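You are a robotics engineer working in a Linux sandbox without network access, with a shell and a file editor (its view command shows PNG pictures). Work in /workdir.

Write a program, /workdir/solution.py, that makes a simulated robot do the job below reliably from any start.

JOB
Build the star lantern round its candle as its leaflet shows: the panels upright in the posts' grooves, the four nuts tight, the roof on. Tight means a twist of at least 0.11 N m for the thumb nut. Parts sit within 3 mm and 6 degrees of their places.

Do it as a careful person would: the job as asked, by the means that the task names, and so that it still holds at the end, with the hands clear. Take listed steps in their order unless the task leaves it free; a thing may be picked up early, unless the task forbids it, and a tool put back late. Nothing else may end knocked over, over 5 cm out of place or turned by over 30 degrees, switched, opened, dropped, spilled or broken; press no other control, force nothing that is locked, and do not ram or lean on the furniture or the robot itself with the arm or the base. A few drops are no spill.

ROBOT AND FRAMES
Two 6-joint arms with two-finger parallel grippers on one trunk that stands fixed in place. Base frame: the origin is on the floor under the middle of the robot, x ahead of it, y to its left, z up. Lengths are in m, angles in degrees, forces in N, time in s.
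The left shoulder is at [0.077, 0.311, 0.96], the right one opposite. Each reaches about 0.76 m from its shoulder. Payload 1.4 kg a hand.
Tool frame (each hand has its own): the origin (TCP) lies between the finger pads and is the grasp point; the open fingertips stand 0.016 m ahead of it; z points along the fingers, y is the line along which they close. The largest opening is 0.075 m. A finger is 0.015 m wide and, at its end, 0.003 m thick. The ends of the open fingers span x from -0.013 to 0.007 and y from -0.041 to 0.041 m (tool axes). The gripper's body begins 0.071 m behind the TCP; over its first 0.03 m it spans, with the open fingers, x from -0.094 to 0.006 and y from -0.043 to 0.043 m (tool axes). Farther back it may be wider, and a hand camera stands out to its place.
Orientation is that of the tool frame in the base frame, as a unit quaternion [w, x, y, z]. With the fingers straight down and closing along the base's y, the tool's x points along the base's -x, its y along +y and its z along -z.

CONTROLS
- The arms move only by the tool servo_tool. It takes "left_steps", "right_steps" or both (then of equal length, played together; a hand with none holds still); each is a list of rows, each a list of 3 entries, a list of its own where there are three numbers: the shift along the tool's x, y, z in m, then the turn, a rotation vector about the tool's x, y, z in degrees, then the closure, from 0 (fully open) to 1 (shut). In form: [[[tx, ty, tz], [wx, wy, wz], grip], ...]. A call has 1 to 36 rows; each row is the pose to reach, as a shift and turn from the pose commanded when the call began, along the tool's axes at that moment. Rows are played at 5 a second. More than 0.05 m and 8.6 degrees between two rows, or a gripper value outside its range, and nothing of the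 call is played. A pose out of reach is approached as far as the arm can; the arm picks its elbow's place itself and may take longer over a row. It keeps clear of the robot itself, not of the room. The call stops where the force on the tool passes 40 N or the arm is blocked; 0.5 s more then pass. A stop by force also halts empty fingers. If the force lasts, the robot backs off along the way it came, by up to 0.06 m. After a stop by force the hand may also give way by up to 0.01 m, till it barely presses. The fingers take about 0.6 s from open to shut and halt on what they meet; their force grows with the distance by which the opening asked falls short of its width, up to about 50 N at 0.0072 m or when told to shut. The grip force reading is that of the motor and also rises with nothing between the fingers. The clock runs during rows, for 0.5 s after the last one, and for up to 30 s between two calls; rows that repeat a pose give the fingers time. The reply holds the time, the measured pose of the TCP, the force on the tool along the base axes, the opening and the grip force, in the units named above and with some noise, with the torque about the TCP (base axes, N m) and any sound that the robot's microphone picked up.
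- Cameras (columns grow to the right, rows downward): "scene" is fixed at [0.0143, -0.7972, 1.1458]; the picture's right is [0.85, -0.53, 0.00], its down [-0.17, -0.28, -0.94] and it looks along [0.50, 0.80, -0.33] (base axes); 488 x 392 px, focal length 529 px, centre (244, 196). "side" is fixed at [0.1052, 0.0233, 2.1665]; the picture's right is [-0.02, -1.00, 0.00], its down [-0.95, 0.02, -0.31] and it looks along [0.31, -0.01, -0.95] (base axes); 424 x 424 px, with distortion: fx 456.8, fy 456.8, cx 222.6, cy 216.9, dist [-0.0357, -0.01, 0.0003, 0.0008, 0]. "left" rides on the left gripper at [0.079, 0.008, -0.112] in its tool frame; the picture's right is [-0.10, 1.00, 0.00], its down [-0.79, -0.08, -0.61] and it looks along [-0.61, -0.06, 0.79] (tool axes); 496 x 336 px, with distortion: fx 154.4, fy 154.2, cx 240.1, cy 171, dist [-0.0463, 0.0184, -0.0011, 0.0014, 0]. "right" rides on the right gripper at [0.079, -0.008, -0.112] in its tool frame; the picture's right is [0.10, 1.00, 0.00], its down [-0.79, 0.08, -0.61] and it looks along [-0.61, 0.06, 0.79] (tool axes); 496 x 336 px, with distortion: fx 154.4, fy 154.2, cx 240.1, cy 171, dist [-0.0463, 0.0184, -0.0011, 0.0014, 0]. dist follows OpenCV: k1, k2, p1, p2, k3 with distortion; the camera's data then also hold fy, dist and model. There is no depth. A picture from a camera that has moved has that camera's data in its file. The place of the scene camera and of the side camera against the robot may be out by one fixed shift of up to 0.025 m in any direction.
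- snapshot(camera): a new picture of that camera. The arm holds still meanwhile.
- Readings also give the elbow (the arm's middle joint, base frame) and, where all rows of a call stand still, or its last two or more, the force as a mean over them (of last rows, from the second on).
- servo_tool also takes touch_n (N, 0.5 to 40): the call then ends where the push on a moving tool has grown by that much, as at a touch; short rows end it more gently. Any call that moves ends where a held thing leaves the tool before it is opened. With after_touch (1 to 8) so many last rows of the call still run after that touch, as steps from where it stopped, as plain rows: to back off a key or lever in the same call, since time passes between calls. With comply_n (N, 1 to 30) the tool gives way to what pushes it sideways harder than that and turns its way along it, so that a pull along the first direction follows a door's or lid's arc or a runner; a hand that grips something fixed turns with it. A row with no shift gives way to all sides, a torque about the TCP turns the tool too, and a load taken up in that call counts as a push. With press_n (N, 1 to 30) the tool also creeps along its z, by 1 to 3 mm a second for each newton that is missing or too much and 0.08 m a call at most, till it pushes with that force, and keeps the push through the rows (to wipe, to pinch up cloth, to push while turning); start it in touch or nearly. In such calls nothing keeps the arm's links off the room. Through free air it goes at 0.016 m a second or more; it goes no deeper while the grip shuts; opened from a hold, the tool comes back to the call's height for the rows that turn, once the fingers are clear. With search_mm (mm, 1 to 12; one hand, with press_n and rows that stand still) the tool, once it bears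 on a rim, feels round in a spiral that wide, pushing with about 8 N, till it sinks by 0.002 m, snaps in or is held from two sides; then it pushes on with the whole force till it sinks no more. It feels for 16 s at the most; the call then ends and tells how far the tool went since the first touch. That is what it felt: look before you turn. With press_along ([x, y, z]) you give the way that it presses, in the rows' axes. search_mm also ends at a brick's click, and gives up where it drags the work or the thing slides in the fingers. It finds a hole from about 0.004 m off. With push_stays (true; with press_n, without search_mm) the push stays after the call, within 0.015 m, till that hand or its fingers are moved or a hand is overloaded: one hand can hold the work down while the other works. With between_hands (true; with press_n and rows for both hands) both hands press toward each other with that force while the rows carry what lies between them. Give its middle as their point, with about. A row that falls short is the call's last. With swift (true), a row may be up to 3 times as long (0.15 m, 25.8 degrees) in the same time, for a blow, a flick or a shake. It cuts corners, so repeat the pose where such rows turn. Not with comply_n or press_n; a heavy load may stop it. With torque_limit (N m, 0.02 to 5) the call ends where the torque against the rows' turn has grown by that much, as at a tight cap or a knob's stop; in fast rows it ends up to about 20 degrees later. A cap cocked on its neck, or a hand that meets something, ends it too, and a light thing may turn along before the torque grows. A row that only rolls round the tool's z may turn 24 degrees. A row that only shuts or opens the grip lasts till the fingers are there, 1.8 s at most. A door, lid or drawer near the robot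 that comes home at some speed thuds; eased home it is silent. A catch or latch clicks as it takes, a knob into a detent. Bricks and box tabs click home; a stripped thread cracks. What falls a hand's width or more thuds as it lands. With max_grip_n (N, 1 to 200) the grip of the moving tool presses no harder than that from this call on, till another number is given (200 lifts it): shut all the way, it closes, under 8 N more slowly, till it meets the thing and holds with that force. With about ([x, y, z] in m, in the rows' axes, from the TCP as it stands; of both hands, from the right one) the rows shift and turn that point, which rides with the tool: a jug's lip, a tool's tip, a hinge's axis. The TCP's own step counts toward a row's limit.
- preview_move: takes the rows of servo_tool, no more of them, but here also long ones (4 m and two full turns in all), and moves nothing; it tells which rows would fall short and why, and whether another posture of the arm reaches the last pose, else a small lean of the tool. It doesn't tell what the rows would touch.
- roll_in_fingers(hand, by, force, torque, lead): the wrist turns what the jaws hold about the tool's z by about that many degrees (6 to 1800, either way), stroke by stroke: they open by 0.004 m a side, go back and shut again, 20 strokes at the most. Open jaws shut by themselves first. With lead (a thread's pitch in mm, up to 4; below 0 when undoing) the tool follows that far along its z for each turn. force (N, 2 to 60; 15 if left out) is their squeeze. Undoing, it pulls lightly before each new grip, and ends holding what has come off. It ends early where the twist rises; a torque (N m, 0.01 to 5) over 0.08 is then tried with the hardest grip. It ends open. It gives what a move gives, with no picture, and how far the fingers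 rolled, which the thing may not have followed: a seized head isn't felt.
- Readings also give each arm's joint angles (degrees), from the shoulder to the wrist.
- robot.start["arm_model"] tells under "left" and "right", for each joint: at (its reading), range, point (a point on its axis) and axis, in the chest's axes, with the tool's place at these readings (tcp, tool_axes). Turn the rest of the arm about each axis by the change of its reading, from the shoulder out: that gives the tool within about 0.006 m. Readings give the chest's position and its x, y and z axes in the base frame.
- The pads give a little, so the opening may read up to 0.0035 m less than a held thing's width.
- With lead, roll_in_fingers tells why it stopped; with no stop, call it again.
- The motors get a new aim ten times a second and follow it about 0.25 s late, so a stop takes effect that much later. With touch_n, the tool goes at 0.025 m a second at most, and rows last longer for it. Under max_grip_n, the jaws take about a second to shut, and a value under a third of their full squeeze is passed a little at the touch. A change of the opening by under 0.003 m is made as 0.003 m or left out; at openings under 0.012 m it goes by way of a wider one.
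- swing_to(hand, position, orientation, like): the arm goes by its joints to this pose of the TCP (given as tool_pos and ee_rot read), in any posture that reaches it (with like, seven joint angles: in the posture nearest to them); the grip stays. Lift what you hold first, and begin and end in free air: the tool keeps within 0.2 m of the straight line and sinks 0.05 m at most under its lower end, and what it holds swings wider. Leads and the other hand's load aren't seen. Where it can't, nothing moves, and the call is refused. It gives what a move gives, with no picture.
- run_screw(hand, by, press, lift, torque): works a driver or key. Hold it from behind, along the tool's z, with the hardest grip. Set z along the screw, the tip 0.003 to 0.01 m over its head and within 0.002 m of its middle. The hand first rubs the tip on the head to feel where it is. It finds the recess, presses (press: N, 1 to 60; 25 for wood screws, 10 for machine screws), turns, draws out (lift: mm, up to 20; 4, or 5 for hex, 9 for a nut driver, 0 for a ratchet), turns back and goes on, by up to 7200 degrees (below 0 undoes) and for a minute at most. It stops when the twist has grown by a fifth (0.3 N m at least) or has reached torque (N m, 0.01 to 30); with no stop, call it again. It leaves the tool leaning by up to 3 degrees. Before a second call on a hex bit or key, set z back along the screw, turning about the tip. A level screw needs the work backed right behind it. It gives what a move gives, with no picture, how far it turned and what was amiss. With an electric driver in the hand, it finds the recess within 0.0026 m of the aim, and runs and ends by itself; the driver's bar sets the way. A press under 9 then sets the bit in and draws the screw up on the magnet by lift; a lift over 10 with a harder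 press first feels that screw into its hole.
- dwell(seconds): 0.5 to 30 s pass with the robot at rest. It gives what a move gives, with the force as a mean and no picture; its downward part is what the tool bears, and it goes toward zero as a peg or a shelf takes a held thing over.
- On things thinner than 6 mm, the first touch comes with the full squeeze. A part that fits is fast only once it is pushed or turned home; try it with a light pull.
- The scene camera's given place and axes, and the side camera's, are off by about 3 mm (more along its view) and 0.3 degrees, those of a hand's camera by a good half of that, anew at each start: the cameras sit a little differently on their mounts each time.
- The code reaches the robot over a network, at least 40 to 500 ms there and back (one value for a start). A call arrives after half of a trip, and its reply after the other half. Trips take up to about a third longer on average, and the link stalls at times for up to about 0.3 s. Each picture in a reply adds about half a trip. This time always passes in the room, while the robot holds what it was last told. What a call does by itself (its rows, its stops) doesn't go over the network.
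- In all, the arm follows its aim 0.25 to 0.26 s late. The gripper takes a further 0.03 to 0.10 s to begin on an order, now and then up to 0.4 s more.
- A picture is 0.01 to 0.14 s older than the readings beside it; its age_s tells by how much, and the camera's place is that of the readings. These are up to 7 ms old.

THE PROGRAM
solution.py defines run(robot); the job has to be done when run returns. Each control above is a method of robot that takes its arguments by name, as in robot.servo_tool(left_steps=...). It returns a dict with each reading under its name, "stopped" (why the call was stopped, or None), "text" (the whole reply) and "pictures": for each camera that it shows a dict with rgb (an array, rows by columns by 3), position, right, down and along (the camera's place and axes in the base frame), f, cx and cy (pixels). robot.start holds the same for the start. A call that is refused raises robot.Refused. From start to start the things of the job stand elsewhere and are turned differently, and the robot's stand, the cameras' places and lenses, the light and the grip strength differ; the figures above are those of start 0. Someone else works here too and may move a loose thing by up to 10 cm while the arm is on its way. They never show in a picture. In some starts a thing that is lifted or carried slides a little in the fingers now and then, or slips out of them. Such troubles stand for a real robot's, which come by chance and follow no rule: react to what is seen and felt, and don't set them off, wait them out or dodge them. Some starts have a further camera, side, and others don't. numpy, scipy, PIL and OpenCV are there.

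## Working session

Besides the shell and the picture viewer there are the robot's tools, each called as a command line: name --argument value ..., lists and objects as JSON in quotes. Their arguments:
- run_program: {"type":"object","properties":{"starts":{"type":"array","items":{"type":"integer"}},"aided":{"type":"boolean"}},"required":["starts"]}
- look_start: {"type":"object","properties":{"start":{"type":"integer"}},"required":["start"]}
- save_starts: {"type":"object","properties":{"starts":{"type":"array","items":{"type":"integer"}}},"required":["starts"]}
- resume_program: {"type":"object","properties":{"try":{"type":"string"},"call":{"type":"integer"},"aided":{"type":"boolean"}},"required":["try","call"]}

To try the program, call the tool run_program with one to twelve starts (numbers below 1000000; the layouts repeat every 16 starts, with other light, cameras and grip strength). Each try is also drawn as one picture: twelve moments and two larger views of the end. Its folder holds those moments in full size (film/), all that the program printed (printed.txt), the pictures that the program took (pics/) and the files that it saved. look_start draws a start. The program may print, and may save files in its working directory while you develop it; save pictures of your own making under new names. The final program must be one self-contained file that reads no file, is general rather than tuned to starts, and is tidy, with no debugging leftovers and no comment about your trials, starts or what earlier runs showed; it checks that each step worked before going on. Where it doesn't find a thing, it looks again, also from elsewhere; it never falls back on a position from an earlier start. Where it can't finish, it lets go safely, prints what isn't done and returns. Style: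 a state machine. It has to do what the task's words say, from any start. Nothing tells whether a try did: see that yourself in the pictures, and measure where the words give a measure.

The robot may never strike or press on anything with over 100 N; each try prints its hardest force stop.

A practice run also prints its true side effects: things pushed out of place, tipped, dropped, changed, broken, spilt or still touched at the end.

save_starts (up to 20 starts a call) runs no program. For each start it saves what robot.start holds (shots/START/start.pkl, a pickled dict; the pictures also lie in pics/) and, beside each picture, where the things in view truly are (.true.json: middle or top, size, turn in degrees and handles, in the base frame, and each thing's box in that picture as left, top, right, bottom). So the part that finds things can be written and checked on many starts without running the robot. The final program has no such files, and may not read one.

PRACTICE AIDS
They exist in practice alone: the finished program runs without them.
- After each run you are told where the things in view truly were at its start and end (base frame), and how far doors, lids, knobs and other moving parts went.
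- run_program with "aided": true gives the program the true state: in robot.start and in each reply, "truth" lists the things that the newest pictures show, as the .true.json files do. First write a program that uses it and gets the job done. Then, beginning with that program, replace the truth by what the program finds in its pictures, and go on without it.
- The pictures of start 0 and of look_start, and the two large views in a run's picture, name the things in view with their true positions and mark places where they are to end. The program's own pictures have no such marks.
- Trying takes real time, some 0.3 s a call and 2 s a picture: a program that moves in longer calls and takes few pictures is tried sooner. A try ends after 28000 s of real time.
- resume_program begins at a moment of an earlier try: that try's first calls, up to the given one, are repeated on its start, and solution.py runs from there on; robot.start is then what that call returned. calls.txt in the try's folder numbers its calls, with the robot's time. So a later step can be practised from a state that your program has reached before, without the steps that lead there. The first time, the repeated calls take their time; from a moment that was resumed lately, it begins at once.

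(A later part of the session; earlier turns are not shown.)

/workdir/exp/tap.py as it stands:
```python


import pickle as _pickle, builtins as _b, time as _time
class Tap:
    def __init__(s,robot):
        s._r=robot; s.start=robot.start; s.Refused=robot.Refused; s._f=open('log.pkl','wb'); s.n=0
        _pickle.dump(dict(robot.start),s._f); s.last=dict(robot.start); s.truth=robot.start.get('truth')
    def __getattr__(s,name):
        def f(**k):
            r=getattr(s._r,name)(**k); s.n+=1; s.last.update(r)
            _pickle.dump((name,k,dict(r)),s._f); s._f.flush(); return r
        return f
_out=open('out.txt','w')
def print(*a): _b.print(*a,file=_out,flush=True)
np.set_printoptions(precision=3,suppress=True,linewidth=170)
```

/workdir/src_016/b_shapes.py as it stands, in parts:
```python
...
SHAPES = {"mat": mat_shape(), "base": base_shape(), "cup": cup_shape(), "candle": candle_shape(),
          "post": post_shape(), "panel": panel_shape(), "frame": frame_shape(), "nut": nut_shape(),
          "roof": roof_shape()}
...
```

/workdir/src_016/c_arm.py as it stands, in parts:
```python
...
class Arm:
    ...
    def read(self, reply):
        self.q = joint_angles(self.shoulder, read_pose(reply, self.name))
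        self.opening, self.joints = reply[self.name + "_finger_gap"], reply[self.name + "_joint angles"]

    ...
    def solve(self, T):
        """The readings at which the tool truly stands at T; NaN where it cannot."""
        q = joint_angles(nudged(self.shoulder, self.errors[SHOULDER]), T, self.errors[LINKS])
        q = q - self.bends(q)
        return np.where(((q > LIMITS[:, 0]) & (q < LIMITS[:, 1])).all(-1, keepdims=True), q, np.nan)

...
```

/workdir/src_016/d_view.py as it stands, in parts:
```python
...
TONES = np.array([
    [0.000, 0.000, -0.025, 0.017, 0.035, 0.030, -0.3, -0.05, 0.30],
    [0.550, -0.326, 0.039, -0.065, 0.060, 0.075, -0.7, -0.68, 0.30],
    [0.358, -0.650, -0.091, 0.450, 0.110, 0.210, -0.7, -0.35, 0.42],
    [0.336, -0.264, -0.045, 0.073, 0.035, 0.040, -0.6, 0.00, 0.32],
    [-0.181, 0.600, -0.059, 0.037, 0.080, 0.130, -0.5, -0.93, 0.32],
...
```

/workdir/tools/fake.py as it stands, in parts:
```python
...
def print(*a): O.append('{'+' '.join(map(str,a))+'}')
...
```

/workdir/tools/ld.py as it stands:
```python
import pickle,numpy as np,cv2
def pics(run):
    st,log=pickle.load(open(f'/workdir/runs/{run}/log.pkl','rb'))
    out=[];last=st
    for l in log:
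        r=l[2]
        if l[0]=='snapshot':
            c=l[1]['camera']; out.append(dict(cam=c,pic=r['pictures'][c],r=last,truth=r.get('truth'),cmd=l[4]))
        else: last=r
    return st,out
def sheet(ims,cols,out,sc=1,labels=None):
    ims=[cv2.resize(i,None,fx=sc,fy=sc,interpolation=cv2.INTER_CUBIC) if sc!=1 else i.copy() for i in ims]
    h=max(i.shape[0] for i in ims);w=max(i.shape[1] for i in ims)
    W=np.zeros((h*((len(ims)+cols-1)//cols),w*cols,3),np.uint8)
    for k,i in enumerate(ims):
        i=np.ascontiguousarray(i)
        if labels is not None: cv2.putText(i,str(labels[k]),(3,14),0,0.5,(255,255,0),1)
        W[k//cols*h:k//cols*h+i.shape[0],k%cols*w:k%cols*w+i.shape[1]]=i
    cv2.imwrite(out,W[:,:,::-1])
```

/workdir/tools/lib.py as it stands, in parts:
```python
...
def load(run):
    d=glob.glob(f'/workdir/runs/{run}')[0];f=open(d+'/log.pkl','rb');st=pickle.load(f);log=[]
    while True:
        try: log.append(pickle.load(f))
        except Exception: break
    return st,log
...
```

```bash
cd /workdir; export OMP_NUM_THREADS=1 OPENBLAS_NUM_THREADS=1; cat > /tmp/an/pl.py <<'E'
exec(open('/workdir/tools/lib.py').read())
D=np.vstack([np.load(f) for f in glob.glob('/tmp/an/samp*.npy')]);KS=list(SHAPES)
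def odds(C,T=TONES):
    red,blue,light=C.T;o=[]
    for u,v,du,dv,su,sv,r,level,sl in T:
        a,b=(red-u-du*light)/su,(blue-v-dv*light)/sv
        off=(a*a-2*r*a*b+b*b)/(1-r*r)+((light-level)/sl)**2
        o.append((1+off/12)**-7.5/(su*sv*sl*np.sqrt(1-r*r)))
    return np.array(o)
O=odds(D[:,5:]);Ch=O/(O.sum(0)+1)
for k,name in enumerate(KS):
    for t in np.unique(D[D[:,2]==k,3]):
        m=(D[:,2]==k)&(D[:,3]==t);print(name,int(t),m.sum(),Ch[:,m].mean(1).round(2))
if __name__=='__main__':
    cols={'mat':(0,200,200),'base':(150,80,30),'cup':(255,0,255),'nut':(255,220,0),'post':(255,255,255),'panel':(60,60,255),'candle':(0,255,0),'roof':(255,0,0),'frame':(150,80,30)}
    ims=[]
    for ax,ay,(x0,x1),(y0,y1) in((5,6,(-.4,1.2),(-1.6,1)),(5,7,(-.4,1.2),(-2.4,1)),(6,7,(-1.6,1),(-2.4,1))):
        im=np.zeros((430,430,3),np.uint8)
        S=np.vstack([D[D[:,2]==k][np.random.permutation((D[:,2]==k).sum())[:3000]] for k in range(9)]);S=S[np.random.permutation(len(S))]
        for r in S:
            n=KS[int(r[2])];n='nut' if r[3]==2 and n!='cup' else n
            x,y=int((r[ax]-x0)/(x1-x0)*429),int((y1-r[ay])/(y1-y0)*429)
            if 0<=x<430 and 0<=y<430: im[y,x]=cols[n]
        ims.append(im)
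    sheet(ims,3,'/workdir/o.png',labels=['red-blue','red-light','blue-light'])
E
python /tmp/an/pl.py
```

```text
mat 0 67080 [0.99 0.   0.   0.   0.   0.   0.   0.   0.01]
base 1 50126 [0.   0.85 0.01 0.02 0.   0.   0.   0.01 0.02]
base 2 1954 [0.   0.   0.82 0.04 0.   0.01 0.   0.01 0.  ]
cup 2 16960 [0.   0.   0.42 0.   0.   0.   0.   0.   0.  ]
candle 5 32080 [0.   0.02 0.01 0.18 0.   0.68 0.   0.07 0.01]
post 3 141280 [0.   0.03 0.01 0.62 0.   0.02 0.   0.28 0.01]
panel 4 92360 [0.   0.02 0.02 0.04 0.74 0.   0.   0.01 0.08]
frame 1 33400 [0.   0.91 0.01 0.01 0.   0.   0.   0.01 0.02]
nut 2 27680 [0.   0.   0.87 0.01 0.   0.   0.   0.   0.  ]
roof 2 931 [0.   0.   0.84 0.02 0.   0.   0.   0.   0.  ]
roof 6 17469 [0.   0.   0.   0.   0.   0.   0.97 0.   0.01]
```

View /workdir/o.png

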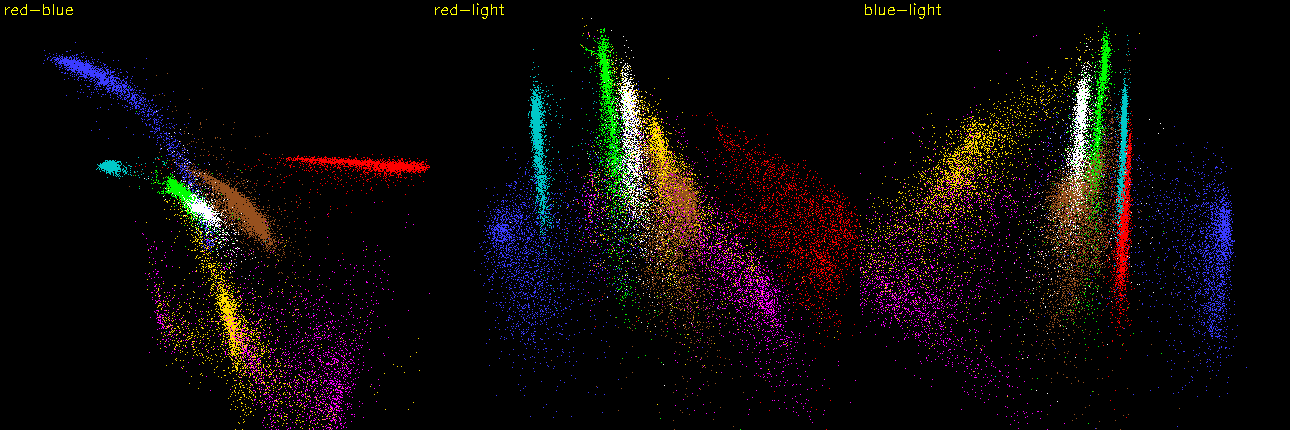

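```bash
cd /workdir; export OMP_NUM_THREADS=1 OPENBLAS_NUM_THREADS=1; cat > /tmp/an/fit.py <<'E'
__name__='x'
import io,contextlib
with contextlib.redirect_stdout(io.StringIO()): exec(open('/tmp/an/pl.py').read())
C=D[(D[:,2]==KS.index('cup'))][:,5:]
T=np.array([TONES[2],[.6,-1.3,-.2,0,.12,.25,0,-1.3,.4],[.15,-1.1,-.1,0,.1,.25,0,-1.1,.4]],float)
for it in range(30):
    o=odds(C,T);w=o/(o.sum(0)+.05)
    for k in(1,2):
        W=w[k]/w[k].sum();l=C[:,2];A=np.c_[np.ones(len(l)),l]
        cf=np.linalg.solve(A.T@(A*W[:,None]),A.T@(C[:,:2]*W[:,None]));r=C[:,:2]-A@cf;cov=r.T@(r*W[:,None]);sd=np.sqrt(np.diag(cov));lv=W@l
        T[k]=[cf[0,0],cf[0,1],cf[1,0],cf[1,1],sd[0],sd[1],cov[0,1]/sd[0]/sd[1],lv,np.sqrt(W@(l-lv)**2)]
print(T.round(3),w.mean(1))
O=odds(D[:,5:],np.vstack([TONES,T[1:]]));Ch=O/(O.sum(0)+1);Ch[2]+=Ch[9]+Ch[10]
for k,name in enumerate(KS):
    for t in np.unique(D[D[:,2]==k,3]):
        m=(D[:,2]==k)&(D[:,3]==t);print(name,int(t),Ch[:9,m].mean(1).round(2))
E
python /tmp/an/fit.py; cat tools/fake.py; cat tools/ed.py
```

```text
[[ 0.358 -0.65  -0.091  0.45   0.11   0.21  -0.7   -0.35   0.42 ]
 [ 0.539 -2.413 -0.202 -0.777  0.06   0.186 -0.004 -1.36   0.344]
 [ 0.266 -1.063 -0.349  0.062  0.148  0.265 -0.407 -1.021  0.353]] [0.201 0.447 0.347]
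mat 0 [0.99 0.   0.   0.   0.   0.   0.   0.   0.01]
base 1 [0.   0.83 0.04 0.02 0.   0.   0.   0.01 0.02]
base 2 [0.   0.   0.91 0.04 0.   0.01 0.   0.01 0.  ]
cup 2 [0.   0.   0.95 0.   0.   0.   0.   0.   0.  ]
candle 5 [0.   0.02 0.02 0.18 0.   0.67 0.   0.07 0.01]
post 3 [0.   0.03 0.03 0.61 0.   0.02 0.   0.28 0.01]
panel 4 [0.   0.01 0.03 0.04 0.74 0.   0.   0.01 0.08]
frame 1 [0.   0.9  0.03 0.01 0.   0.   0.   0.01 0.02]
nut 2 [0.   0.   0.95 0.01 0.   0.   0.   0.   0.  ]
roof 2 [0.   0.   0.9  0.02 0.   0.   0.   0.   0.  ]
roof 6 [0.   0.   0.   0.   0.   0.   0.97 0.   0.01]
# fake.py faultrate layouts... : kinematic dry run of the state machine, perception stubbed
exec(open('/workdir/tools/p1.py').read().split("def do(")[0])
import traceback,builtins,resource
V=int(os.environ.get('V',0));O=[]
def print(*a): O.append('{'+' '.join(map(str,a))+'}')
class Refused(Exception): pass
class Fake:
    Refused=Refused
    def __init__(s,st,rate,seed):
        s.start=st;s.r=dict(st);s.aim={h:read_pose(st,h) for h in HANDS};s.t=0;s.rate=rate;s.rng=np.random.default_rng(seed);s.empty=False;s.n=0;s.lies={}
    def reply(s,stop=None):
        r=dict(s.r);r['stopped']=stop
        for h in HANDS:
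            x,y,z,w=Rotation.from_matrix(s.aim[h][:3,:3]).as_quat();r[h+'_tool_pos']=s.aim[h][:3,3];r[h+'_ee_rot']=[w,x,y,z]
        return r
    def swing_to(s,hand,position,orientation,like):
        assert len(like)==7;json.dumps([position,orientation,like]);w,x,y,z=orientation;s.aim[hand]=pose(position,Rotation.from_quat([x,y,z,w]).as_matrix());return s.reply()
    def roll_in_fingers(s,hand,**k): s.r[hand+'_finger_gap']=.025;r=s.reply();r['text']='';return r
    def dwell(s,**k): return s.reply()
    def snapshot(s,camera): s.t+=.7;s.n+=1;return {'pictures':{camera:None}}
    def servo_tool(s,swift=False,**k):
        h=[h for h in HANDS if h+'_steps' in k][0];rows=k[h+'_steps'];json.dumps(k);assert 0<len(rows)<=36;s.t+=.2*len(rows)+.7;s.n+=1
        P=[np.eye(4)]+[pose(r[0],rot_exp(np.array(r[1])*DEG)) for r in rows];m=3 if swift else 1
        for a,b in zip(P,P[1:]):
            d=offset(a,b);assert norm(d[:3])<.05*m and norm(d[3:])<8.6*DEG*m,('row too long',d)
        arm=s.job.world.arms[HANDS.index(h)];q=joint_angles(arm.shoulder,s.aim[h]@np.array(P))
        if not((q>LIMITS[:,0]-2*DEG)&(q<LIMITS[:,1]+2*DEG)).all(): O.append('{LIMIT}')
        s.aim[h]=s.aim[h]@P[-1];g=rows[-1][2];assert 0<=g<=1;mv=s.job.move;key=h+'_finger_gap'
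        if g<1: s.r[key]=.075*(1-g)
        elif 'max_grip_n' in k: s.r[key]=mv.width-.0005
        elif not arm.width: s.r[key]=0
        if mv: s.r[h+'_moment']=[0,0,.3*(mv.turned*LEAD>=NUT_TRAVEL)]
        if 'torque_limit' in k and mv.turned*LEAD>=NUT_TRAVEL: return s.reply('torque')
        if s.rng.random()<s.rate and s.state not in('survey','finish'):
            t=s.job.thing
            if arm.width and t.held and t.kind!='base' and s.rng.random()<.7:
                s.r[key]=0;O.append('SLIP');w=s.job.world;rest=RESTS[t.kind][s.rng.integers(t.kind=='panel',len(RESTS[t.kind]))][0]
                for _ in range(999):
                    T=w.dropped(t.kind,rot_z(s.rng.uniform(0,6.3))@rest,np.clip(apply(inv(w.mat.T),t.middle)[:2]+s.rng.normal(0,.07,2),(-.16,-.36),(.08,.36)))
                    if T[2,3]<.05 and Space(w,arm,alone=True).gaps([(t.shape,w.mat.T@shifted(T,UP*.006))],.005).min()>.004 and w.ground(apply(T,t.shape.tips)).max()<=0: break
                s.lies[t]=T;O.append(f'tilt{np.degrees(tilt_of(T)):.0f}')
                return s.reply('slip')
            O.append('STOP');return s.reply('stop')
        return s.reply()
class FV:
    def __init__(s,arm): s.eye=(arm.tool()@arm.eye())[:3,3];s.arm=arm
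World.view=lambda w,p,arm:FV(arm)
def observe(w,views,widest=40):
    pass
def _rg(w,post,views): post.votes=np.array([9.,9,0,0]);return False
World.observe=observe;World.follow=lambda *a:Merit(50,.5,.8,500);World.read_grooves=_rg
def merit(views,shape,T,screens): return Merit(0,0,0,500) if R.job.thing in R.lies else Merit(100-T[2,3]*10,.5,.8,500)
def find(f,things,low,high,needed):
    t=things[0];T=R.lies.pop(t,t.last_seen)
    if T is not None: f.world.put(t,f.mat@T,FLAT)
Finder.find=find
rate=float(sys.argv[1])
for s in map(int,sys.argv[2:]):
    t0=time.time();O.clear();st=pickle.load(open(f'/workdir/shots/{s%16}/start.pkl','rb'));R=Fake(st,rate,s);job=R.job=Job(R);w=job.world=job.rig.world=world_of(s%16)
    for a in w.arms: a.aim=R.aim[a.name]=link_frames(a.shoulder,a.q)[-1];a.mount=inv(read_pose(st,a.name))@camera_pose(st['pictures'][a.name])
    n=[t for t in w.things if not t.known]
    for t in n:
        for x,y in itertools.product((-100,-60,-140,0),(-200,-150,-250,200,-300,-100,0)):
            T=w.mat.T@pose((x*MM,y*MM,0))
            if all(gap_between(t.shape,T,o.shape,o.T,.03)>=.03 for o in w.parts()): w.put(t,T,FLAT);break
    state='choose'
    try:
        while state:
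            R.state=state;m=job.move
            if state=='take':
                P=m.thing.T@m.taken;Q=m.goal.T@m.held;sl=np.degrees(norm(offset(m.taken,m.held)[3:]))
                O.append(f'{m.thing.kind[:4]}{"~" if m.goal.seat is None else m.goal.seat}{m.arm.name[0].upper()}({np.degrees(np.arccos(min(-P[2,2],1))):.0f}/{np.degrees(np.arccos(min(-Q[2,2],1))):.0f})'+(f's{sl:.0f}' if sl>1 else '')+(f'E{m.stop*1e3:.0f}' if m.stop else ''))
            if V: O.append(state)
            old=state;n0=sum(job.setbacks.values());b=_io.BytesIO();r=job.rig.robot;job.rig.robot=None;_P(b,4).dump((job,state));job.rig.robot=r
            state=job.step(state)
            if sum(job.setbacks.values())>n0 and ('no ' in O[-1] or 'reach' in O[-1]):
                open(f'/tmp/fk{s}_{n0}.pkl','wb').write(b.getvalue());O.append(f'[{n0}]')
                if os.environ.get('Q'): break
            if old=='mount' and state=='screw': a,b=job.free_rolls(job.move.arm);O.append(f'<{job.move.arm.name[0]}{np.degrees(b-a):.0f}>')
            if old=='redirect' and state=='carry': O.append(f'>{job.move.goal.seat}')
            if old=='release' and m.thing is w.base: O.append(f'@{w.base.T[0,3]*1e3:.0f},{w.base.T[1,3]*1e3:.0f},{np.degrees(wrap(yaw_of(w.base.T),np.pi/2)):.0f}')
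    except Exception: O.append(traceback.format_exc()[-1100:])
    builtins.print(s,*O,f'| t={R.t:.0f} n={R.n} cpu={time.time()-t0:.0f} mem={resource.getrusage(0).ru_maxrss>>10}',flush=True)
def sub(f,*pairs):
    import glob
    f=glob.glob(f"/workdir/src/{f}_*.py")[0] if len(f)==1 else f
    s=open(f).read()
    for a,b in pairs:
        assert s.count(a)==1,(f,a,s.count(a))
        s=s.replace(a,b)
    open(f,"w").write(s)
def cut(f,a,b,new):
    import glob
    f=glob.glob(f"/workdir/src/{f}_*.py")[0] if len(f)==1 else f
    s=open(f).read();i=s.index(a);j=s.index(b,i) if b else len(s)
    open(f,"w").write(s[:i]+new+s[j:])
```

```bash
cd /workdir; wc src/*; cat mk.sh
```

```text
   103    351   2365 src/a_geo.py
   285   1720  12335 src/b_shapes.py
   153    955   7092 src/c_arm.py
   303   2309  16662 src/d_view.py
   263   1459  12426 src/e_world.py
   172   1250   9585 src/f_find.py
   139   1039   7703 src/g_space.py
   301   2232  16709 src/h_plan.py
   156    999   7688 src/i_rig.py
   695   4050  34822 src/j_job.py
  2570  16364 127387 total
#!/bin/sh
cd /workdir; cat src/[a-y]_*.py exp/pk.py exp/tap.py exp/dev.py exp/$1.py > solution.py; python -m py_compile solution.py
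```

```bash
cd /workdir; cat src/a_geo.py src/b_shapes.py src/c_arm.py
```

```text
"""Builds the star lantern: cup, candle, posts, panels, top frame, nuts, roof.

The hand cameras fit edge models of the parts to their pictures. A Kalman filter
turns these fits into the parts' poses and into the error of each arm. Every part
is planned as a grasp that is reachable and free at both its ends, steered to its
seat by sight, and checked there. A state machine orders the steps and repeats
those that fail.
"""
import collections
import contextlib
import functools
import itertools

import cv2
import numpy as np
from scipy.spatial import ConvexHull
from scipy.spatial.transform import Rotation

MM = 1e-3
DEG = np.pi / 180
HANDS = ("left", "right")
UP = np.array([0.0, 0.0, 1.0])


# ---------------------------------------------------------------- poses

def rot_x(a):
    c, s = np.cos(a), np.sin(a)
    return np.array([[1, 0, 0], [0, c, -s], [0, s, c]])


def rot_y(a):
    c, s = np.cos(a), np.sin(a)
    return np.array([[c, 0, s], [0, 1, 0], [-s, 0, c]])


def rot_z(a):
    c, s = np.cos(a), np.sin(a)
    return np.array([[c, -s, 0], [s, c, 0], [0, 0, 1]])


def rot_exp(w):
    return cv2.Rodrigues(np.asarray(w, float))[0]


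def rot_log(R):
    return Rotation.from_matrix(R).as_rotvec()


def pose(p=(0, 0, 0), R=None):
    T = np.eye(4)
    T[:3, 3] = p
    if R is not None:
        T[:3, :3] = R
    return T


def inv(T):
    return pose(-T[:3, :3].T @ T[:3, 3], T[:3, :3].T)


def apply(T, points):
    return np.asarray(points) @ T[:3, :3].T + T[:3, 3]


def shifted(T, d):
    return pose(T[:3, 3] + d, T[:3, :3])


def nudged(T, d):
    """T shifted by d[:3] and turned about its own origin by d[3:], in its parent's axes."""
    return pose(T[:3, 3] + d[:3], rot_exp(d[3:]) @ T[:3, :3])


def offset(A, B):
    """The nudge that takes pose A to pose B."""
    return np.r_[B[:3, 3] - A[:3, 3], rot_log(B[:3, :3] @ A[:3, :3].T)]


def unit(v):
    v = np.asarray(v, float)
    return v / np.maximum(np.linalg.norm(v, axis=-1, keepdims=True), 1e-12)


def norm(v):
    return float(np.linalg.norm(v))


def skew(v):
    return np.array([[0, -v[2], v[1]], [v[2], 0, -v[0]], [-v[1], v[0], 0]])


def wrap(a, period=2 * np.pi):
    return (a + period / 2) % period - period / 2


def yaw_of(T):
    return float(np.arctan2(T[1, 0] - T[0, 1], T[0, 0] + T[1, 1]))


def tilt_of(T):
    return float(np.arccos(np.clip(T[2, 2], -1, 1)))



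# ---------------------------------------------------------------- shapes

TEAL, BROWN, BRASS, WOOD, BLUE, WAX, RED, TABLE, GREY = range(9)


def rect(a, b, x=0.0, y=0.0):
    return [(x - a, y - b), (x + a, y - b), (x + a, y + b), (x - a, y + b)]


def circle(r, x=0.0, y=0.0, n=16):
    return [(x + r * np.cos(t), y + r * np.sin(t)) for t in np.arange(n) * 2 * np.pi / n]


def corners(low, high):
    return np.array(list(itertools.product(*zip(low, high))), float)


class Shape:
    """Edges for the cameras, and convex solids for sight lines and clearances. Built in mm."""

    def __init__(self):
        self.edges, self.hulls = [], []

    def edge(self, a, b, one_face, other_face, tone, smooth=False):
        self.edges.append(np.r_[a, b, unit(one_face), unit(other_face), tone, smooth])

    def solid(self, points, tone=GREY):
        self.hulls.append((np.array(points, float) * MM, tone))

    def prism(self, outline, low, high, tone, solid=True):
        faces = self.rim(outline, high, tone, 1)
        for i, (a, b) in enumerate(zip(outline, outline[1:] + outline[:1])):
            self.edge([*a, low], [*b, low], -UP, faces[i], tone)
            self.edge([*a, low], [*a, high], faces[i - 1], faces[i], tone)
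        if solid:
            self.solid([(*a, z) for a in outline for z in (low, high)], tone)

    def rim(self, outline, z, tone, outward=-1, face=UP):
        """Where walls meet a level face: the walls of a hole, or with outward=1 of a block."""
        faces = []
        for a, b in zip(outline, outline[1:] + outline[:1]):
            faces.append(outward * unit([b[1] - a[1], a[0] - b[0], 0]))
            self.edge([*a, z], [*b, z], face, faces[-1], tone)
        return faces

    def lathe(self, profile, tone, at=(0, 0), n=20, solid=True):
        """A turned solid, or with n=4 a square one; profile lists radius, height, is-sharp."""
        turn = (np.arange(n + 1) + 0.5) * 2 * np.pi / n
        scale = np.sqrt(2) if n == 4 else 2 / (1 + np.cos(np.pi / n))
        rings = [np.c_[at[0] + r * scale * np.cos(turn), at[1] + r * scale * np.sin(turn),
                       np.full(n + 1, z)] for r, z, _ in profile]
        middle, below = turn[:-1] + np.pi / n, None
        for j, ((r0, z0, sharp), (r1, z1, _)) in enumerate(zip(profile, profile[1:])):
            faces = np.c_[(z1 - z0) * np.cos(middle), (z1 - z0) * np.sin(middle), np.full(n, r0 - r1)]
            for i in range(n):
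                if z1 != z0:
                    self.edge(rings[j][i], rings[j + 1][i], faces[i - 1], faces[i], tone, n != 4)
                if j:
                    self.edge(rings[j][i], rings[j][i + 1], below[i], faces[i], tone, not sharp)
            below = faces
        if solid:
            self.solid(np.vstack([ring[:-1:1 if n == 4 else 2] for ring in rings]), tone)

    def include(self, other, T):
        R = T[:3, :3]
        self.edges += list(np.c_[apply(T, other.a) / MM, apply(T, other.b) / MM, other.one_face @ R.T,
                                 other.other_face @ R.T, other.tone, other.smooth])
        self.hulls += [(apply(T, points), tone) for points, tone in other.hulls]

    def close(self, spacing=4.0, patches=300):
        """Derives the face planes, the points along the solids' edges and those on their faces."""
        table = np.array(self.edges).reshape(-1, 14)
        self.a, self.b = table[:, :3] * MM, table[:, 3:6] * MM
        self.one_face, self.other_face = table[:, 6:9], table[:, 9:12]
        self.tone, self.smooth = table[:, 12].astype(int), table[:, 13] > 0
        planes, wire, skin = [], [], []
        rng = np.random.default_rng(0)
        hulls = [ConvexHull(points) for points, _ in self.hulls]
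        patch = sum(hull.area for hull in hulls) / patches
        for hull, (points, tone) in zip(hulls, self.hulls):
            planes.append(np.unique(hull.equations.round(6), axis=0))
            for i, (triangle, beside) in enumerate(zip(hull.simplices, hull.neighbors)):
                a, b, c = points[triangle]
                for (p, q), j in zip(((b, c), (a, c), (a, b)), beside):
                    if j > i and hull.equations[i, :3] @ hull.equations[j, :3] < 0.9999:
                        wire.append(np.linspace(p, q, int(norm(q - p) / (spacing * MM)) + 2))
                count = int(norm(np.cross(b - a, c - a)) / 2 / patch + rng.random())
                for mix in rng.dirichlet((1, 1, 1), count):
                    skin.append(np.r_[mix @ points[triangle], hull.equations[i, :3], tone])
        self.planes = np.vstack(planes)
        self.firsts = np.cumsum([0] + [len(p) for p in planes[:-1]])
        wire = np.vstack(wire)
        self.wire = wire[np.unique((wire / (spacing * MM / 2)).round(), axis=0, return_index=True)[1]]
        self.tips = np.vstack([hull.points[hull.vertices] for hull in hulls])
        self.skin, self.patch = np.array(skin), patch
        self.low, self.high = self.tips.min(0), self.tips.max(0)
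        self.centre = (self.low + self.high) / 2
        self.radius = np.linalg.norm(self.tips - self.centre, axis=1).max()
        return self

    def distance(self, points):
        """For each point a lower bound of its distance to the solids; negative inside."""
        heights = points @ self.planes[:, :3].T + self.planes[:, 3]
        return np.maximum.reduceat(heights, self.firsts, axis=1).min(1)

    def blocks(self, eye, points, grow):
        """Which of the sight lines from eye to the points pass through a solid grown by grow."""
        at_eye = self.planes[:, :3] @ eye + self.planes[:, 3] - grow
        rise = (points - eye) @ self.planes[:, :3].T
        rise[np.abs(rise) < 1e-12] = 1e-12
        t = -at_eye / rise
        enter = np.maximum.reduceat(np.where(rise < 0, t, 0), self.firsts, axis=1)
        leave = np.minimum.reduceat(np.where(rise > 0, t, 1), self.firsts, axis=1)
        return (np.maximum(enter, 0) < np.minimum(leave, 1)).any(1)


def gap_between(one, A, other, B, enough):
    """The clearance between two posed shapes; any value from enough on stands for more."""
    if norm(apply(A, one.centre) - apply(B, other.centre)) - one.radius - other.radius > enough:
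        return enough
    least, T = enough, inv(A) @ B
    for shape, points in ((one, apply(T, other.wire)), (other, apply(inv(T), one.wire))):
        near = points[((points > shape.low - enough) & (points < shape.high + enough)).all(1)]
        if len(near):
            least = min(least, shape.distance(near).min())
    return least


# The kit, in mm. Each part's origin is the middle of its foot.
TABLE_Z, MAT_Z = 0.740, 0.749
MAT_HALF = (180, 380)
ROD, ROD_TOP, PLATE = 42, 116, 18
SOCKET_FLOOR, RECESS_FLOOR, CUP_FLOOR = 14, 14, 2
POST_HEIGHT, FRAME_HEIGHT = 85, 8
RACK_SLOTS = tuple((-20 + 42 * k, 300) for k in range(4))
FRAME_STAND = (70, -290)


def mat_shape():
    s = Shape()
    s.prism(rect(*MAT_HALF), -9, 0, TEAL)
    return s.close(40)


def stands_shape():
    """The panels' rack and the frame's rails, which are fixed to the mat."""
    s = Shape()
    s.solid(corners((-43, 253, 0), (128, 347, 17)), TEAL)
    for y in (-320, -260):
        s.solid(corners((0, y - 4, 0), (140, y + 4, 9)), TEAL)
    return s.close(8)


def room_shape():
    """The leaflet behind the mat and the wall at its left, in the mat's frame."""
    s = Shape()
    s.solid([(x, y, z) for y in (-330, 330) for x, z in ((185, -9), (340, 265), (450, -9))])
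    s.solid(corners((-700, 630, -9), (450, 700, 700)))
    return s.close(60)


def base_shape():
    s = Shape()
    s.prism(rect(60, 60), 0, PLATE - 0.6, BROWN)
    s.rim(circle(21, n=24), PLATE - 0.4, BROWN)
    for x, y in rect(ROD, ROD):
        s.rim(rect(10.65, 10.65, x, y), PLATE - 0.4, BROWN)
        s.lathe([(2, PLATE + 2, 0), (2, ROD_TOP - 1.5, 0), (1, ROD_TOP, 0), (0, ROD_TOP, 0)],
                BRASS, (x, y), 12)
    return s.close(3)


def post_shape():
    """The grooves face +x and +y."""
    s, top = Shape(), POST_HEIGHT
    s.prism(rect(9.9, 9.9), 0, top, WOOD)
    for z, face in ((top, UP), (0, -UP)):
        s.rim(circle(2.75, n=12), z, WOOD, face=face)
    for R in (np.eye(3), rot_z(np.pi / 2)):
        for y in (-2.5, 2.5):
            s.edge(R @ [9.9, y, 0], R @ [9.9, y, top], R[:, 0], R[:, 0], WOOD)
            for z, face in ((top, UP), (0, -UP)):
                s.edge(R @ [9.9, y, z], R @ [5.3, y, z], face, face, WOOD)
        for z, face in ((top, UP), (0, -UP)):
            s.edge(R @ [5.3, -2.5, z], R @ [5.3, 2.5, z], face, face, WOOD)
    return s.close()


def panel_shape():
    s = Shape()
    s.prism(rect(36, 2), 0, 80, BLUE)
    star = [((9.7 if i % 2 else 25) * np.sin(i * np.pi / 5), 40.5 + (9.7 if i % 2 else 25) * np.cos(i * np.pi / 5))
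            for i in range(11)]
    for y in (-2, 2):
        for (x0, z0), (x1, z1) in zip(star, star[1:]):
            s.edge([x0, y, z0], [x1, y, z1], [0, y, 0], [0, y, 0], BLUE)
    return s.close()


def frame_shape():
    s, top = Shape(), FRAME_HEIGHT
    s.prism(rect(60, 60), 0, top, BROWN, solid=False)
    for z, face in ((top, UP), (0, -UP)):
        s.rim(rect(24.3, 24.3), z, BROWN, face=face)
        for x, y in rect(ROD, ROD):
            s.rim(circle(3.1, x, y, 12), z, BROWN, face=face)
    for k in range(4):
        s.solid(corners((24.3, -60, 0), (60, 24.3, top)) @ rot_z(k * np.pi / 2).round(), BROWN)
    return s.close(5)


def nut_shape():
    s = Shape()
    s.lathe([(0, 0, 1), (8.3, 0, 1), (8.3, 10.6, 0), (7.05, 13.6, 0), (4.15, 15.5, 0), (0, 16, 0)], BRASS)
    s.rim(circle(2.3, n=10), 0, BRASS, face=-UP)
    return s.close()


def cup_shape():
    s = Shape()
    s.lathe([(0, 0, 1), (19.8, 0, 1), (19.8, 16, 1), (18, 16, 1), (18, CUP_FLOOR, 1), (0, CUP_FLOOR, 0)],
            BRASS, n=24, solid=False)
    s.solid([(x, y, z) for x, y in circle(19.8, n=12) for z in (0, CUP_FLOOR)], BRASS)
    for k in range(12):
        s.solid([rot_z(turn * np.pi / 6) @ [r, 0, z] for turn in (k, k + 1) for r in (18.4, 19.9) for z in (0, 16)], BRASS)
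    return s.close()


def candle_shape():
    s = Shape()
    s.lathe([(0, 0, 0), (15.9, 0, 0), (17, 1.1, 0), (17, 38.9, 0), (15.9, 40, 0), (0, 40, 0)], WAX, n=24)
    s.solid([(x, y, z) for x, y in circle(2.5, n=6) for z in (40, 50)], WAX)
    return s.close()


def roof_shape():
    s = Shape()
    s.lathe([(0, 7, 1), (31, 7, 1), (31, 9.6, 1), (7, 29, 1), (0, 29, 0)], RED, n=4)
    s.lathe([(0, 32.5, 0), (8, 32.5, 1), (8, 41.5, 1), (5, 44, 1), (0, 44, 0)], BRASS, n=16)
    s.solid(corners((-23, -23, 0), (23, 23, 7)), RED)
    return s.close()


# A finger's sections along the tool's z: z, least x, inner and outer face beyond the opening.
FINGER = ((16, -5, 0, 2), (6, -13, 0, 3), (-10, -25, 0.5, 5.5), (-28, -42, 1.5, 12.5),
          (-41, -57, 2, 18), (-50, -85, 3, 22), (-54, -94, 3, 24), (-71, -94, 3.5, 24))


@functools.lru_cache(maxsize=None)
def gripper_shape(opening):
    """A gripper with its camera, at an opening in whole mm, in the tool's frame."""
    s = Shape()
    for side in (-1, 1):
        for first, last in ((0, 2), (2, 4), (4, 7)):
            s.solid([(x, side * (opening / 2 + y), z) for z, least, inner, outer in FINGER[first:last + 1]
                     for x in (least, 6.5) for y in (inner, outer)])
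    s.solid(corners((-94, -opening / 2 - 4, -72), (6, opening / 2 + 4, -62)))
    s.solid(corners((-94, -43, -93), (4, 43, -72)))
    s.solid([(x, y, z) for x, y in circle(31, -44, 0, 8) + [(-96, -16), (-96, 16)] for z in (-190, -93)])
    return s.close(5)


def camera_shape():
    s = Shape()
    s.solid(corners((-15, -15, -128), (75, 15, -116)))
    s.solid([(87 + x, y, z - 122) for x, z in circle(16, n=4) for y in (-22, 22)])
    return s.close(6)


def block_shape(low, high, spacing=15):
    s = Shape()
    s.solid(corners(low, high))
    return s.close(spacing)


SHAPES = {"mat": mat_shape(), "base": base_shape(), "cup": cup_shape(), "candle": candle_shape(),
          "post": post_shape(), "panel": panel_shape(), "frame": frame_shape(), "nut": nut_shape(),
          "roof": roof_shape()}
STANDS, ROOM, CAMERA = stands_shape(), room_shape(), camera_shape()
TABLE_TOP = block_shape((-215, -700, -100), (450, 700, -9), 200)
PLATFORM = block_shape((-100, -445, 795), (163, 445, 860))
WRIST = block_shape((-65, -40, -35), (40, 40, 105))
FOREARM = block_shape((-95, -38, -30), (-20, 38, 250))


# ---------------------------------------------------------------- arms

UPPER_ARM, FOREARM_SPAN, WRIST_SPAN = 0.264, np.array([-0.06, 0.0, 0.245]), 0.074
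TCP = np.array([0.044, 0.0, 0.1664])
LIMITS = np.array([[-140, 140], [-80, 115], [24, 168], [-85.5, 85.5], [-84, 84], [-115, 115]]) * DEG
JOINT_AXES = (2, 1, 1, 1, 0, 2)

# An arm's errors: joint offsets, sag per N m, the shoulder's place, two link lengths,
# the camera's mount, and the play that the last motion has left in the joints.
OFFSETS, SAG, SHOULDER, LINKS, MOUNT, PLAY = (
    slice(0, 6), slice(6, 10), slice(10, 16), slice(16, 18), slice(18, 24), slice(24, 30))
PLAY_SPREAD = np.array([0.16, 0.06, 0.06, 0.09, 0.1, 0.1]) * DEG
USUAL_ERRORS = np.r_[np.zeros(6), 0.05, 0, 0.4, 1.25, np.zeros(4), -0.7, np.zeros(15)] * DEG
ERROR_SPREAD = np.r_[np.array([1.6, 0.9, 0.9, 2.5, 2.5, 3.5, 0.04, 0.08, 0.2, 0.2]) * DEG, [6 * MM] * 3,
                     [0.7 * DEG] * 3, [0.9 * MM] * 2, [2 * MM] * 3, [0.25 * DEG] * 3, PLAY_SPREAD]


def link_frames(shoulder, q, stretch=(0.0, 0.0)):
    """The frames of the six joints and of the tool. The joints: swing, shoulder, elbow, pitch, side, roll."""
    spans = ((0, 0, 0), (0.02, 0, 0), (0, 0, UPPER_ARM + stretch[0]), FOREARM_SPAN + stretch[1] * UP,
             (0, 0, WRIST_SPAN), (0, 0, 0))
    frames, T = [], shoulder
    for span, axis, angle in zip(spans, JOINT_AXES, q):
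        T = T @ pose(span, (rot_x, rot_y, rot_z)[axis](angle))
        frames.append(T)
    return frames + [T @ pose(TCP)]


def joint_angles(shoulder, T, stretch=(0.0, 0.0)):
    """The joint angles for one tool pose or a stack of them; NaN out of reach."""
    T = inv(shoulder) @ T
    R = T[..., :3, :3]
    wrist = T[..., :3, 3] - R @ TCP
    swing = np.arctan2(wrist[..., 1], wrist[..., 0])
    c, s = np.cos(swing)[..., None], np.sin(swing)[..., None]
    ahead, across = c * R[..., 0, :] + s * R[..., 1, :], c * R[..., 1, :] - s * R[..., 0, :]
    pitch = np.arctan2(ahead[..., 2], R[..., 2, 2]) % (2 * np.pi)
    u = np.hypot(wrist[..., 0], wrist[..., 1]) - 0.02 - WRIST_SPAN * np.sin(pitch)
    v = wrist[..., 2] - WRIST_SPAN * np.cos(pitch)
    span = FOREARM_SPAN + stretch[1] * UP
    upper, fore, crook = UPPER_ARM + stretch[0], norm(span), np.arctan2(-span[0], span[2])
    bend = (u * u + v * v - upper ** 2 - fore ** 2) / (2 * upper * fore)
    bend = np.arccos(np.where(np.abs(bend) <= 1, bend, np.nan))
    lean = np.arctan2(u, v) - np.arctan2(fore * np.sin(bend), upper + fore * np.cos(bend))
    return np.stack([swing, lean, bend + crook, pitch - lean - bend - crook,
                     -np.arcsin(np.clip(across[..., 2], -1, 1)), np.arctan2(across[..., 0], across[..., 1])], -1)


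def gravity_torques(q):
    """What the arm's weight puts on the shoulder, elbow, pitch and side joints, in N m."""
    a1, a2, a3, side = q[..., 1], q[..., 1] + q[..., 2], q[..., 1:4].sum(-1), q[..., 4]
    pitch = (0.98 + 0.53 * np.cos(side)) * np.sin(a3)
    elbow = pitch + 17.7 * (0.245 * np.sin(a2) - 0.06 * np.cos(a2))
    return np.stack([elbow + 7.4 * np.sin(a1), elbow, pitch, 0.53 * np.cos(a3) * np.sin(side)], -1)


def twists(T):
    """The matrix that turns a nudge of pose T into a twist about the world's origin."""
    J = np.eye(6)
    J[:3, 3:] = skew(T[:3, 3])
    return J


def spun(R):
    return np.kron(np.eye(2), R)


def read_pose(reply, hand):
    w, x, y, z = reply[hand + "_ee_rot"]
    return pose(reply[hand + "_tool_pos"], Rotation.from_quat([x, y, z, w]).as_matrix())


def camera_pose(picture):
    U, _, V = np.linalg.svd(np.c_[picture["right"], picture["down"], picture["along"]])
    return pose(picture["position"], U @ V)


class Arm:
    """What is known of one arm: its readings, and the errors between them and its true pose."""

    def __init__(self, name, start, first):
        self.name, self.side = name, 1 if name == "left" else -1
        self.shoulder = pose((0.06, 0.3 * self.side, 0.96))
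        self.states = slice(first, first + len(ERROR_SPREAD))
        self.errors = USUAL_ERRORS.copy()
        self.aim = read_pose(start, name)
        self.mount = inv(self.aim) @ camera_pose(start["pictures"][name])
        self.closure, self.width, self.droop, self.adrift = 0.0, 0.0, np.zeros(6), True
        self.read(start)

    def read(self, reply):
        self.q = joint_angles(self.shoulder, read_pose(reply, self.name))
        self.opening, self.joints = reply[self.name + "_finger_gap"], reply[self.name + "_joint angles"]

    @property
    def holds(self):
        """Whether the fingers still stand on what they took."""
        return self.width > 0 and self.opening > max(0.4 * self.width, self.width - 5 * MM)

    def bends(self, q):
        more = np.zeros(np.shape(q))
        more[..., 1:5] = gravity_torques(q) * self.errors[SAG]
        return self.errors[OFFSETS] + more

    def frames(self, q=None):
        """The true frames at the readings q, or as the arm stands."""
        q, play = (self.q, self.errors[PLAY]) if q is None else (q, 0)
        return link_frames(nudged(self.shoulder, self.errors[SHOULDER]), q + self.bends(q) + play,
                           self.errors[LINKS])

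    def tool(self, q=None):
        return self.frames(q)[-1]

    def eye(self):
        """The camera's true pose in the tool's frame."""
        return nudged(self.mount, self.errors[MOUNT])

    def downward(self):
        """The way to command the tool beyond what it rests on, so that the soft joints press straight down."""
        return -UP - 0.28 * rot_z(self.q[0])[:, 0]

    def solve(self, T):
        """The readings at which the tool truly stands at T; NaN where it cannot."""
        q = joint_angles(nudged(self.shoulder, self.errors[SHOULDER]), T, self.errors[LINKS])
        q = q - self.bends(q)
        return np.where(((q > LIMITS[:, 0]) & (q < LIMITS[:, 1])).all(-1, keepdims=True), q, np.nan)

    def slopes(self, camera=False):
        """The twist of the tool, or of its camera, for a change of each error."""
        frames = self.frames()
        J = np.zeros((6, len(ERROR_SPREAD)))
        for i, (T, axis) in enumerate(zip(frames, JOINT_AXES)):
            J[:, i] = np.r_[np.cross(T[:3, 3], T[:3, axis]), T[:3, axis]]
        J[:, SAG] = J[:, 1:5] * gravity_torques(self.q)
        J[:, SHOULDER] = twists(frames[0])
        J[:3, LINKS] = np.c_[frames[1][:3, 2], frames[2][:3, 2]]
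        J[:, PLAY] = J[:, OFFSETS]
        if camera:
            J[:, MOUNT] = twists(frames[-1] @ self.eye()) @ spun(frames[-1][:3, :3])
        return J

    def bodies(self, q=None, opening=None):
        """The posed shapes of the hand, its camera, the wrist and the forearm."""
        frames = self.frames(q)
        hand = gripper_shape(round((self.opening if opening is None else opening) / MM))
        return [(hand, frames[6]), (CAMERA, frames[6]), (WRIST, frames[3]), (FOREARM, frames[2])]


def tool_pose(place, heading, tilt, roll=0.0):
    """Fingers down, leaning by tilt towards heading, then rolled about their own axis."""
    return pose(place, rot_z(heading) @ rot_y(np.pi - tilt) @ rot_z(roll))
```

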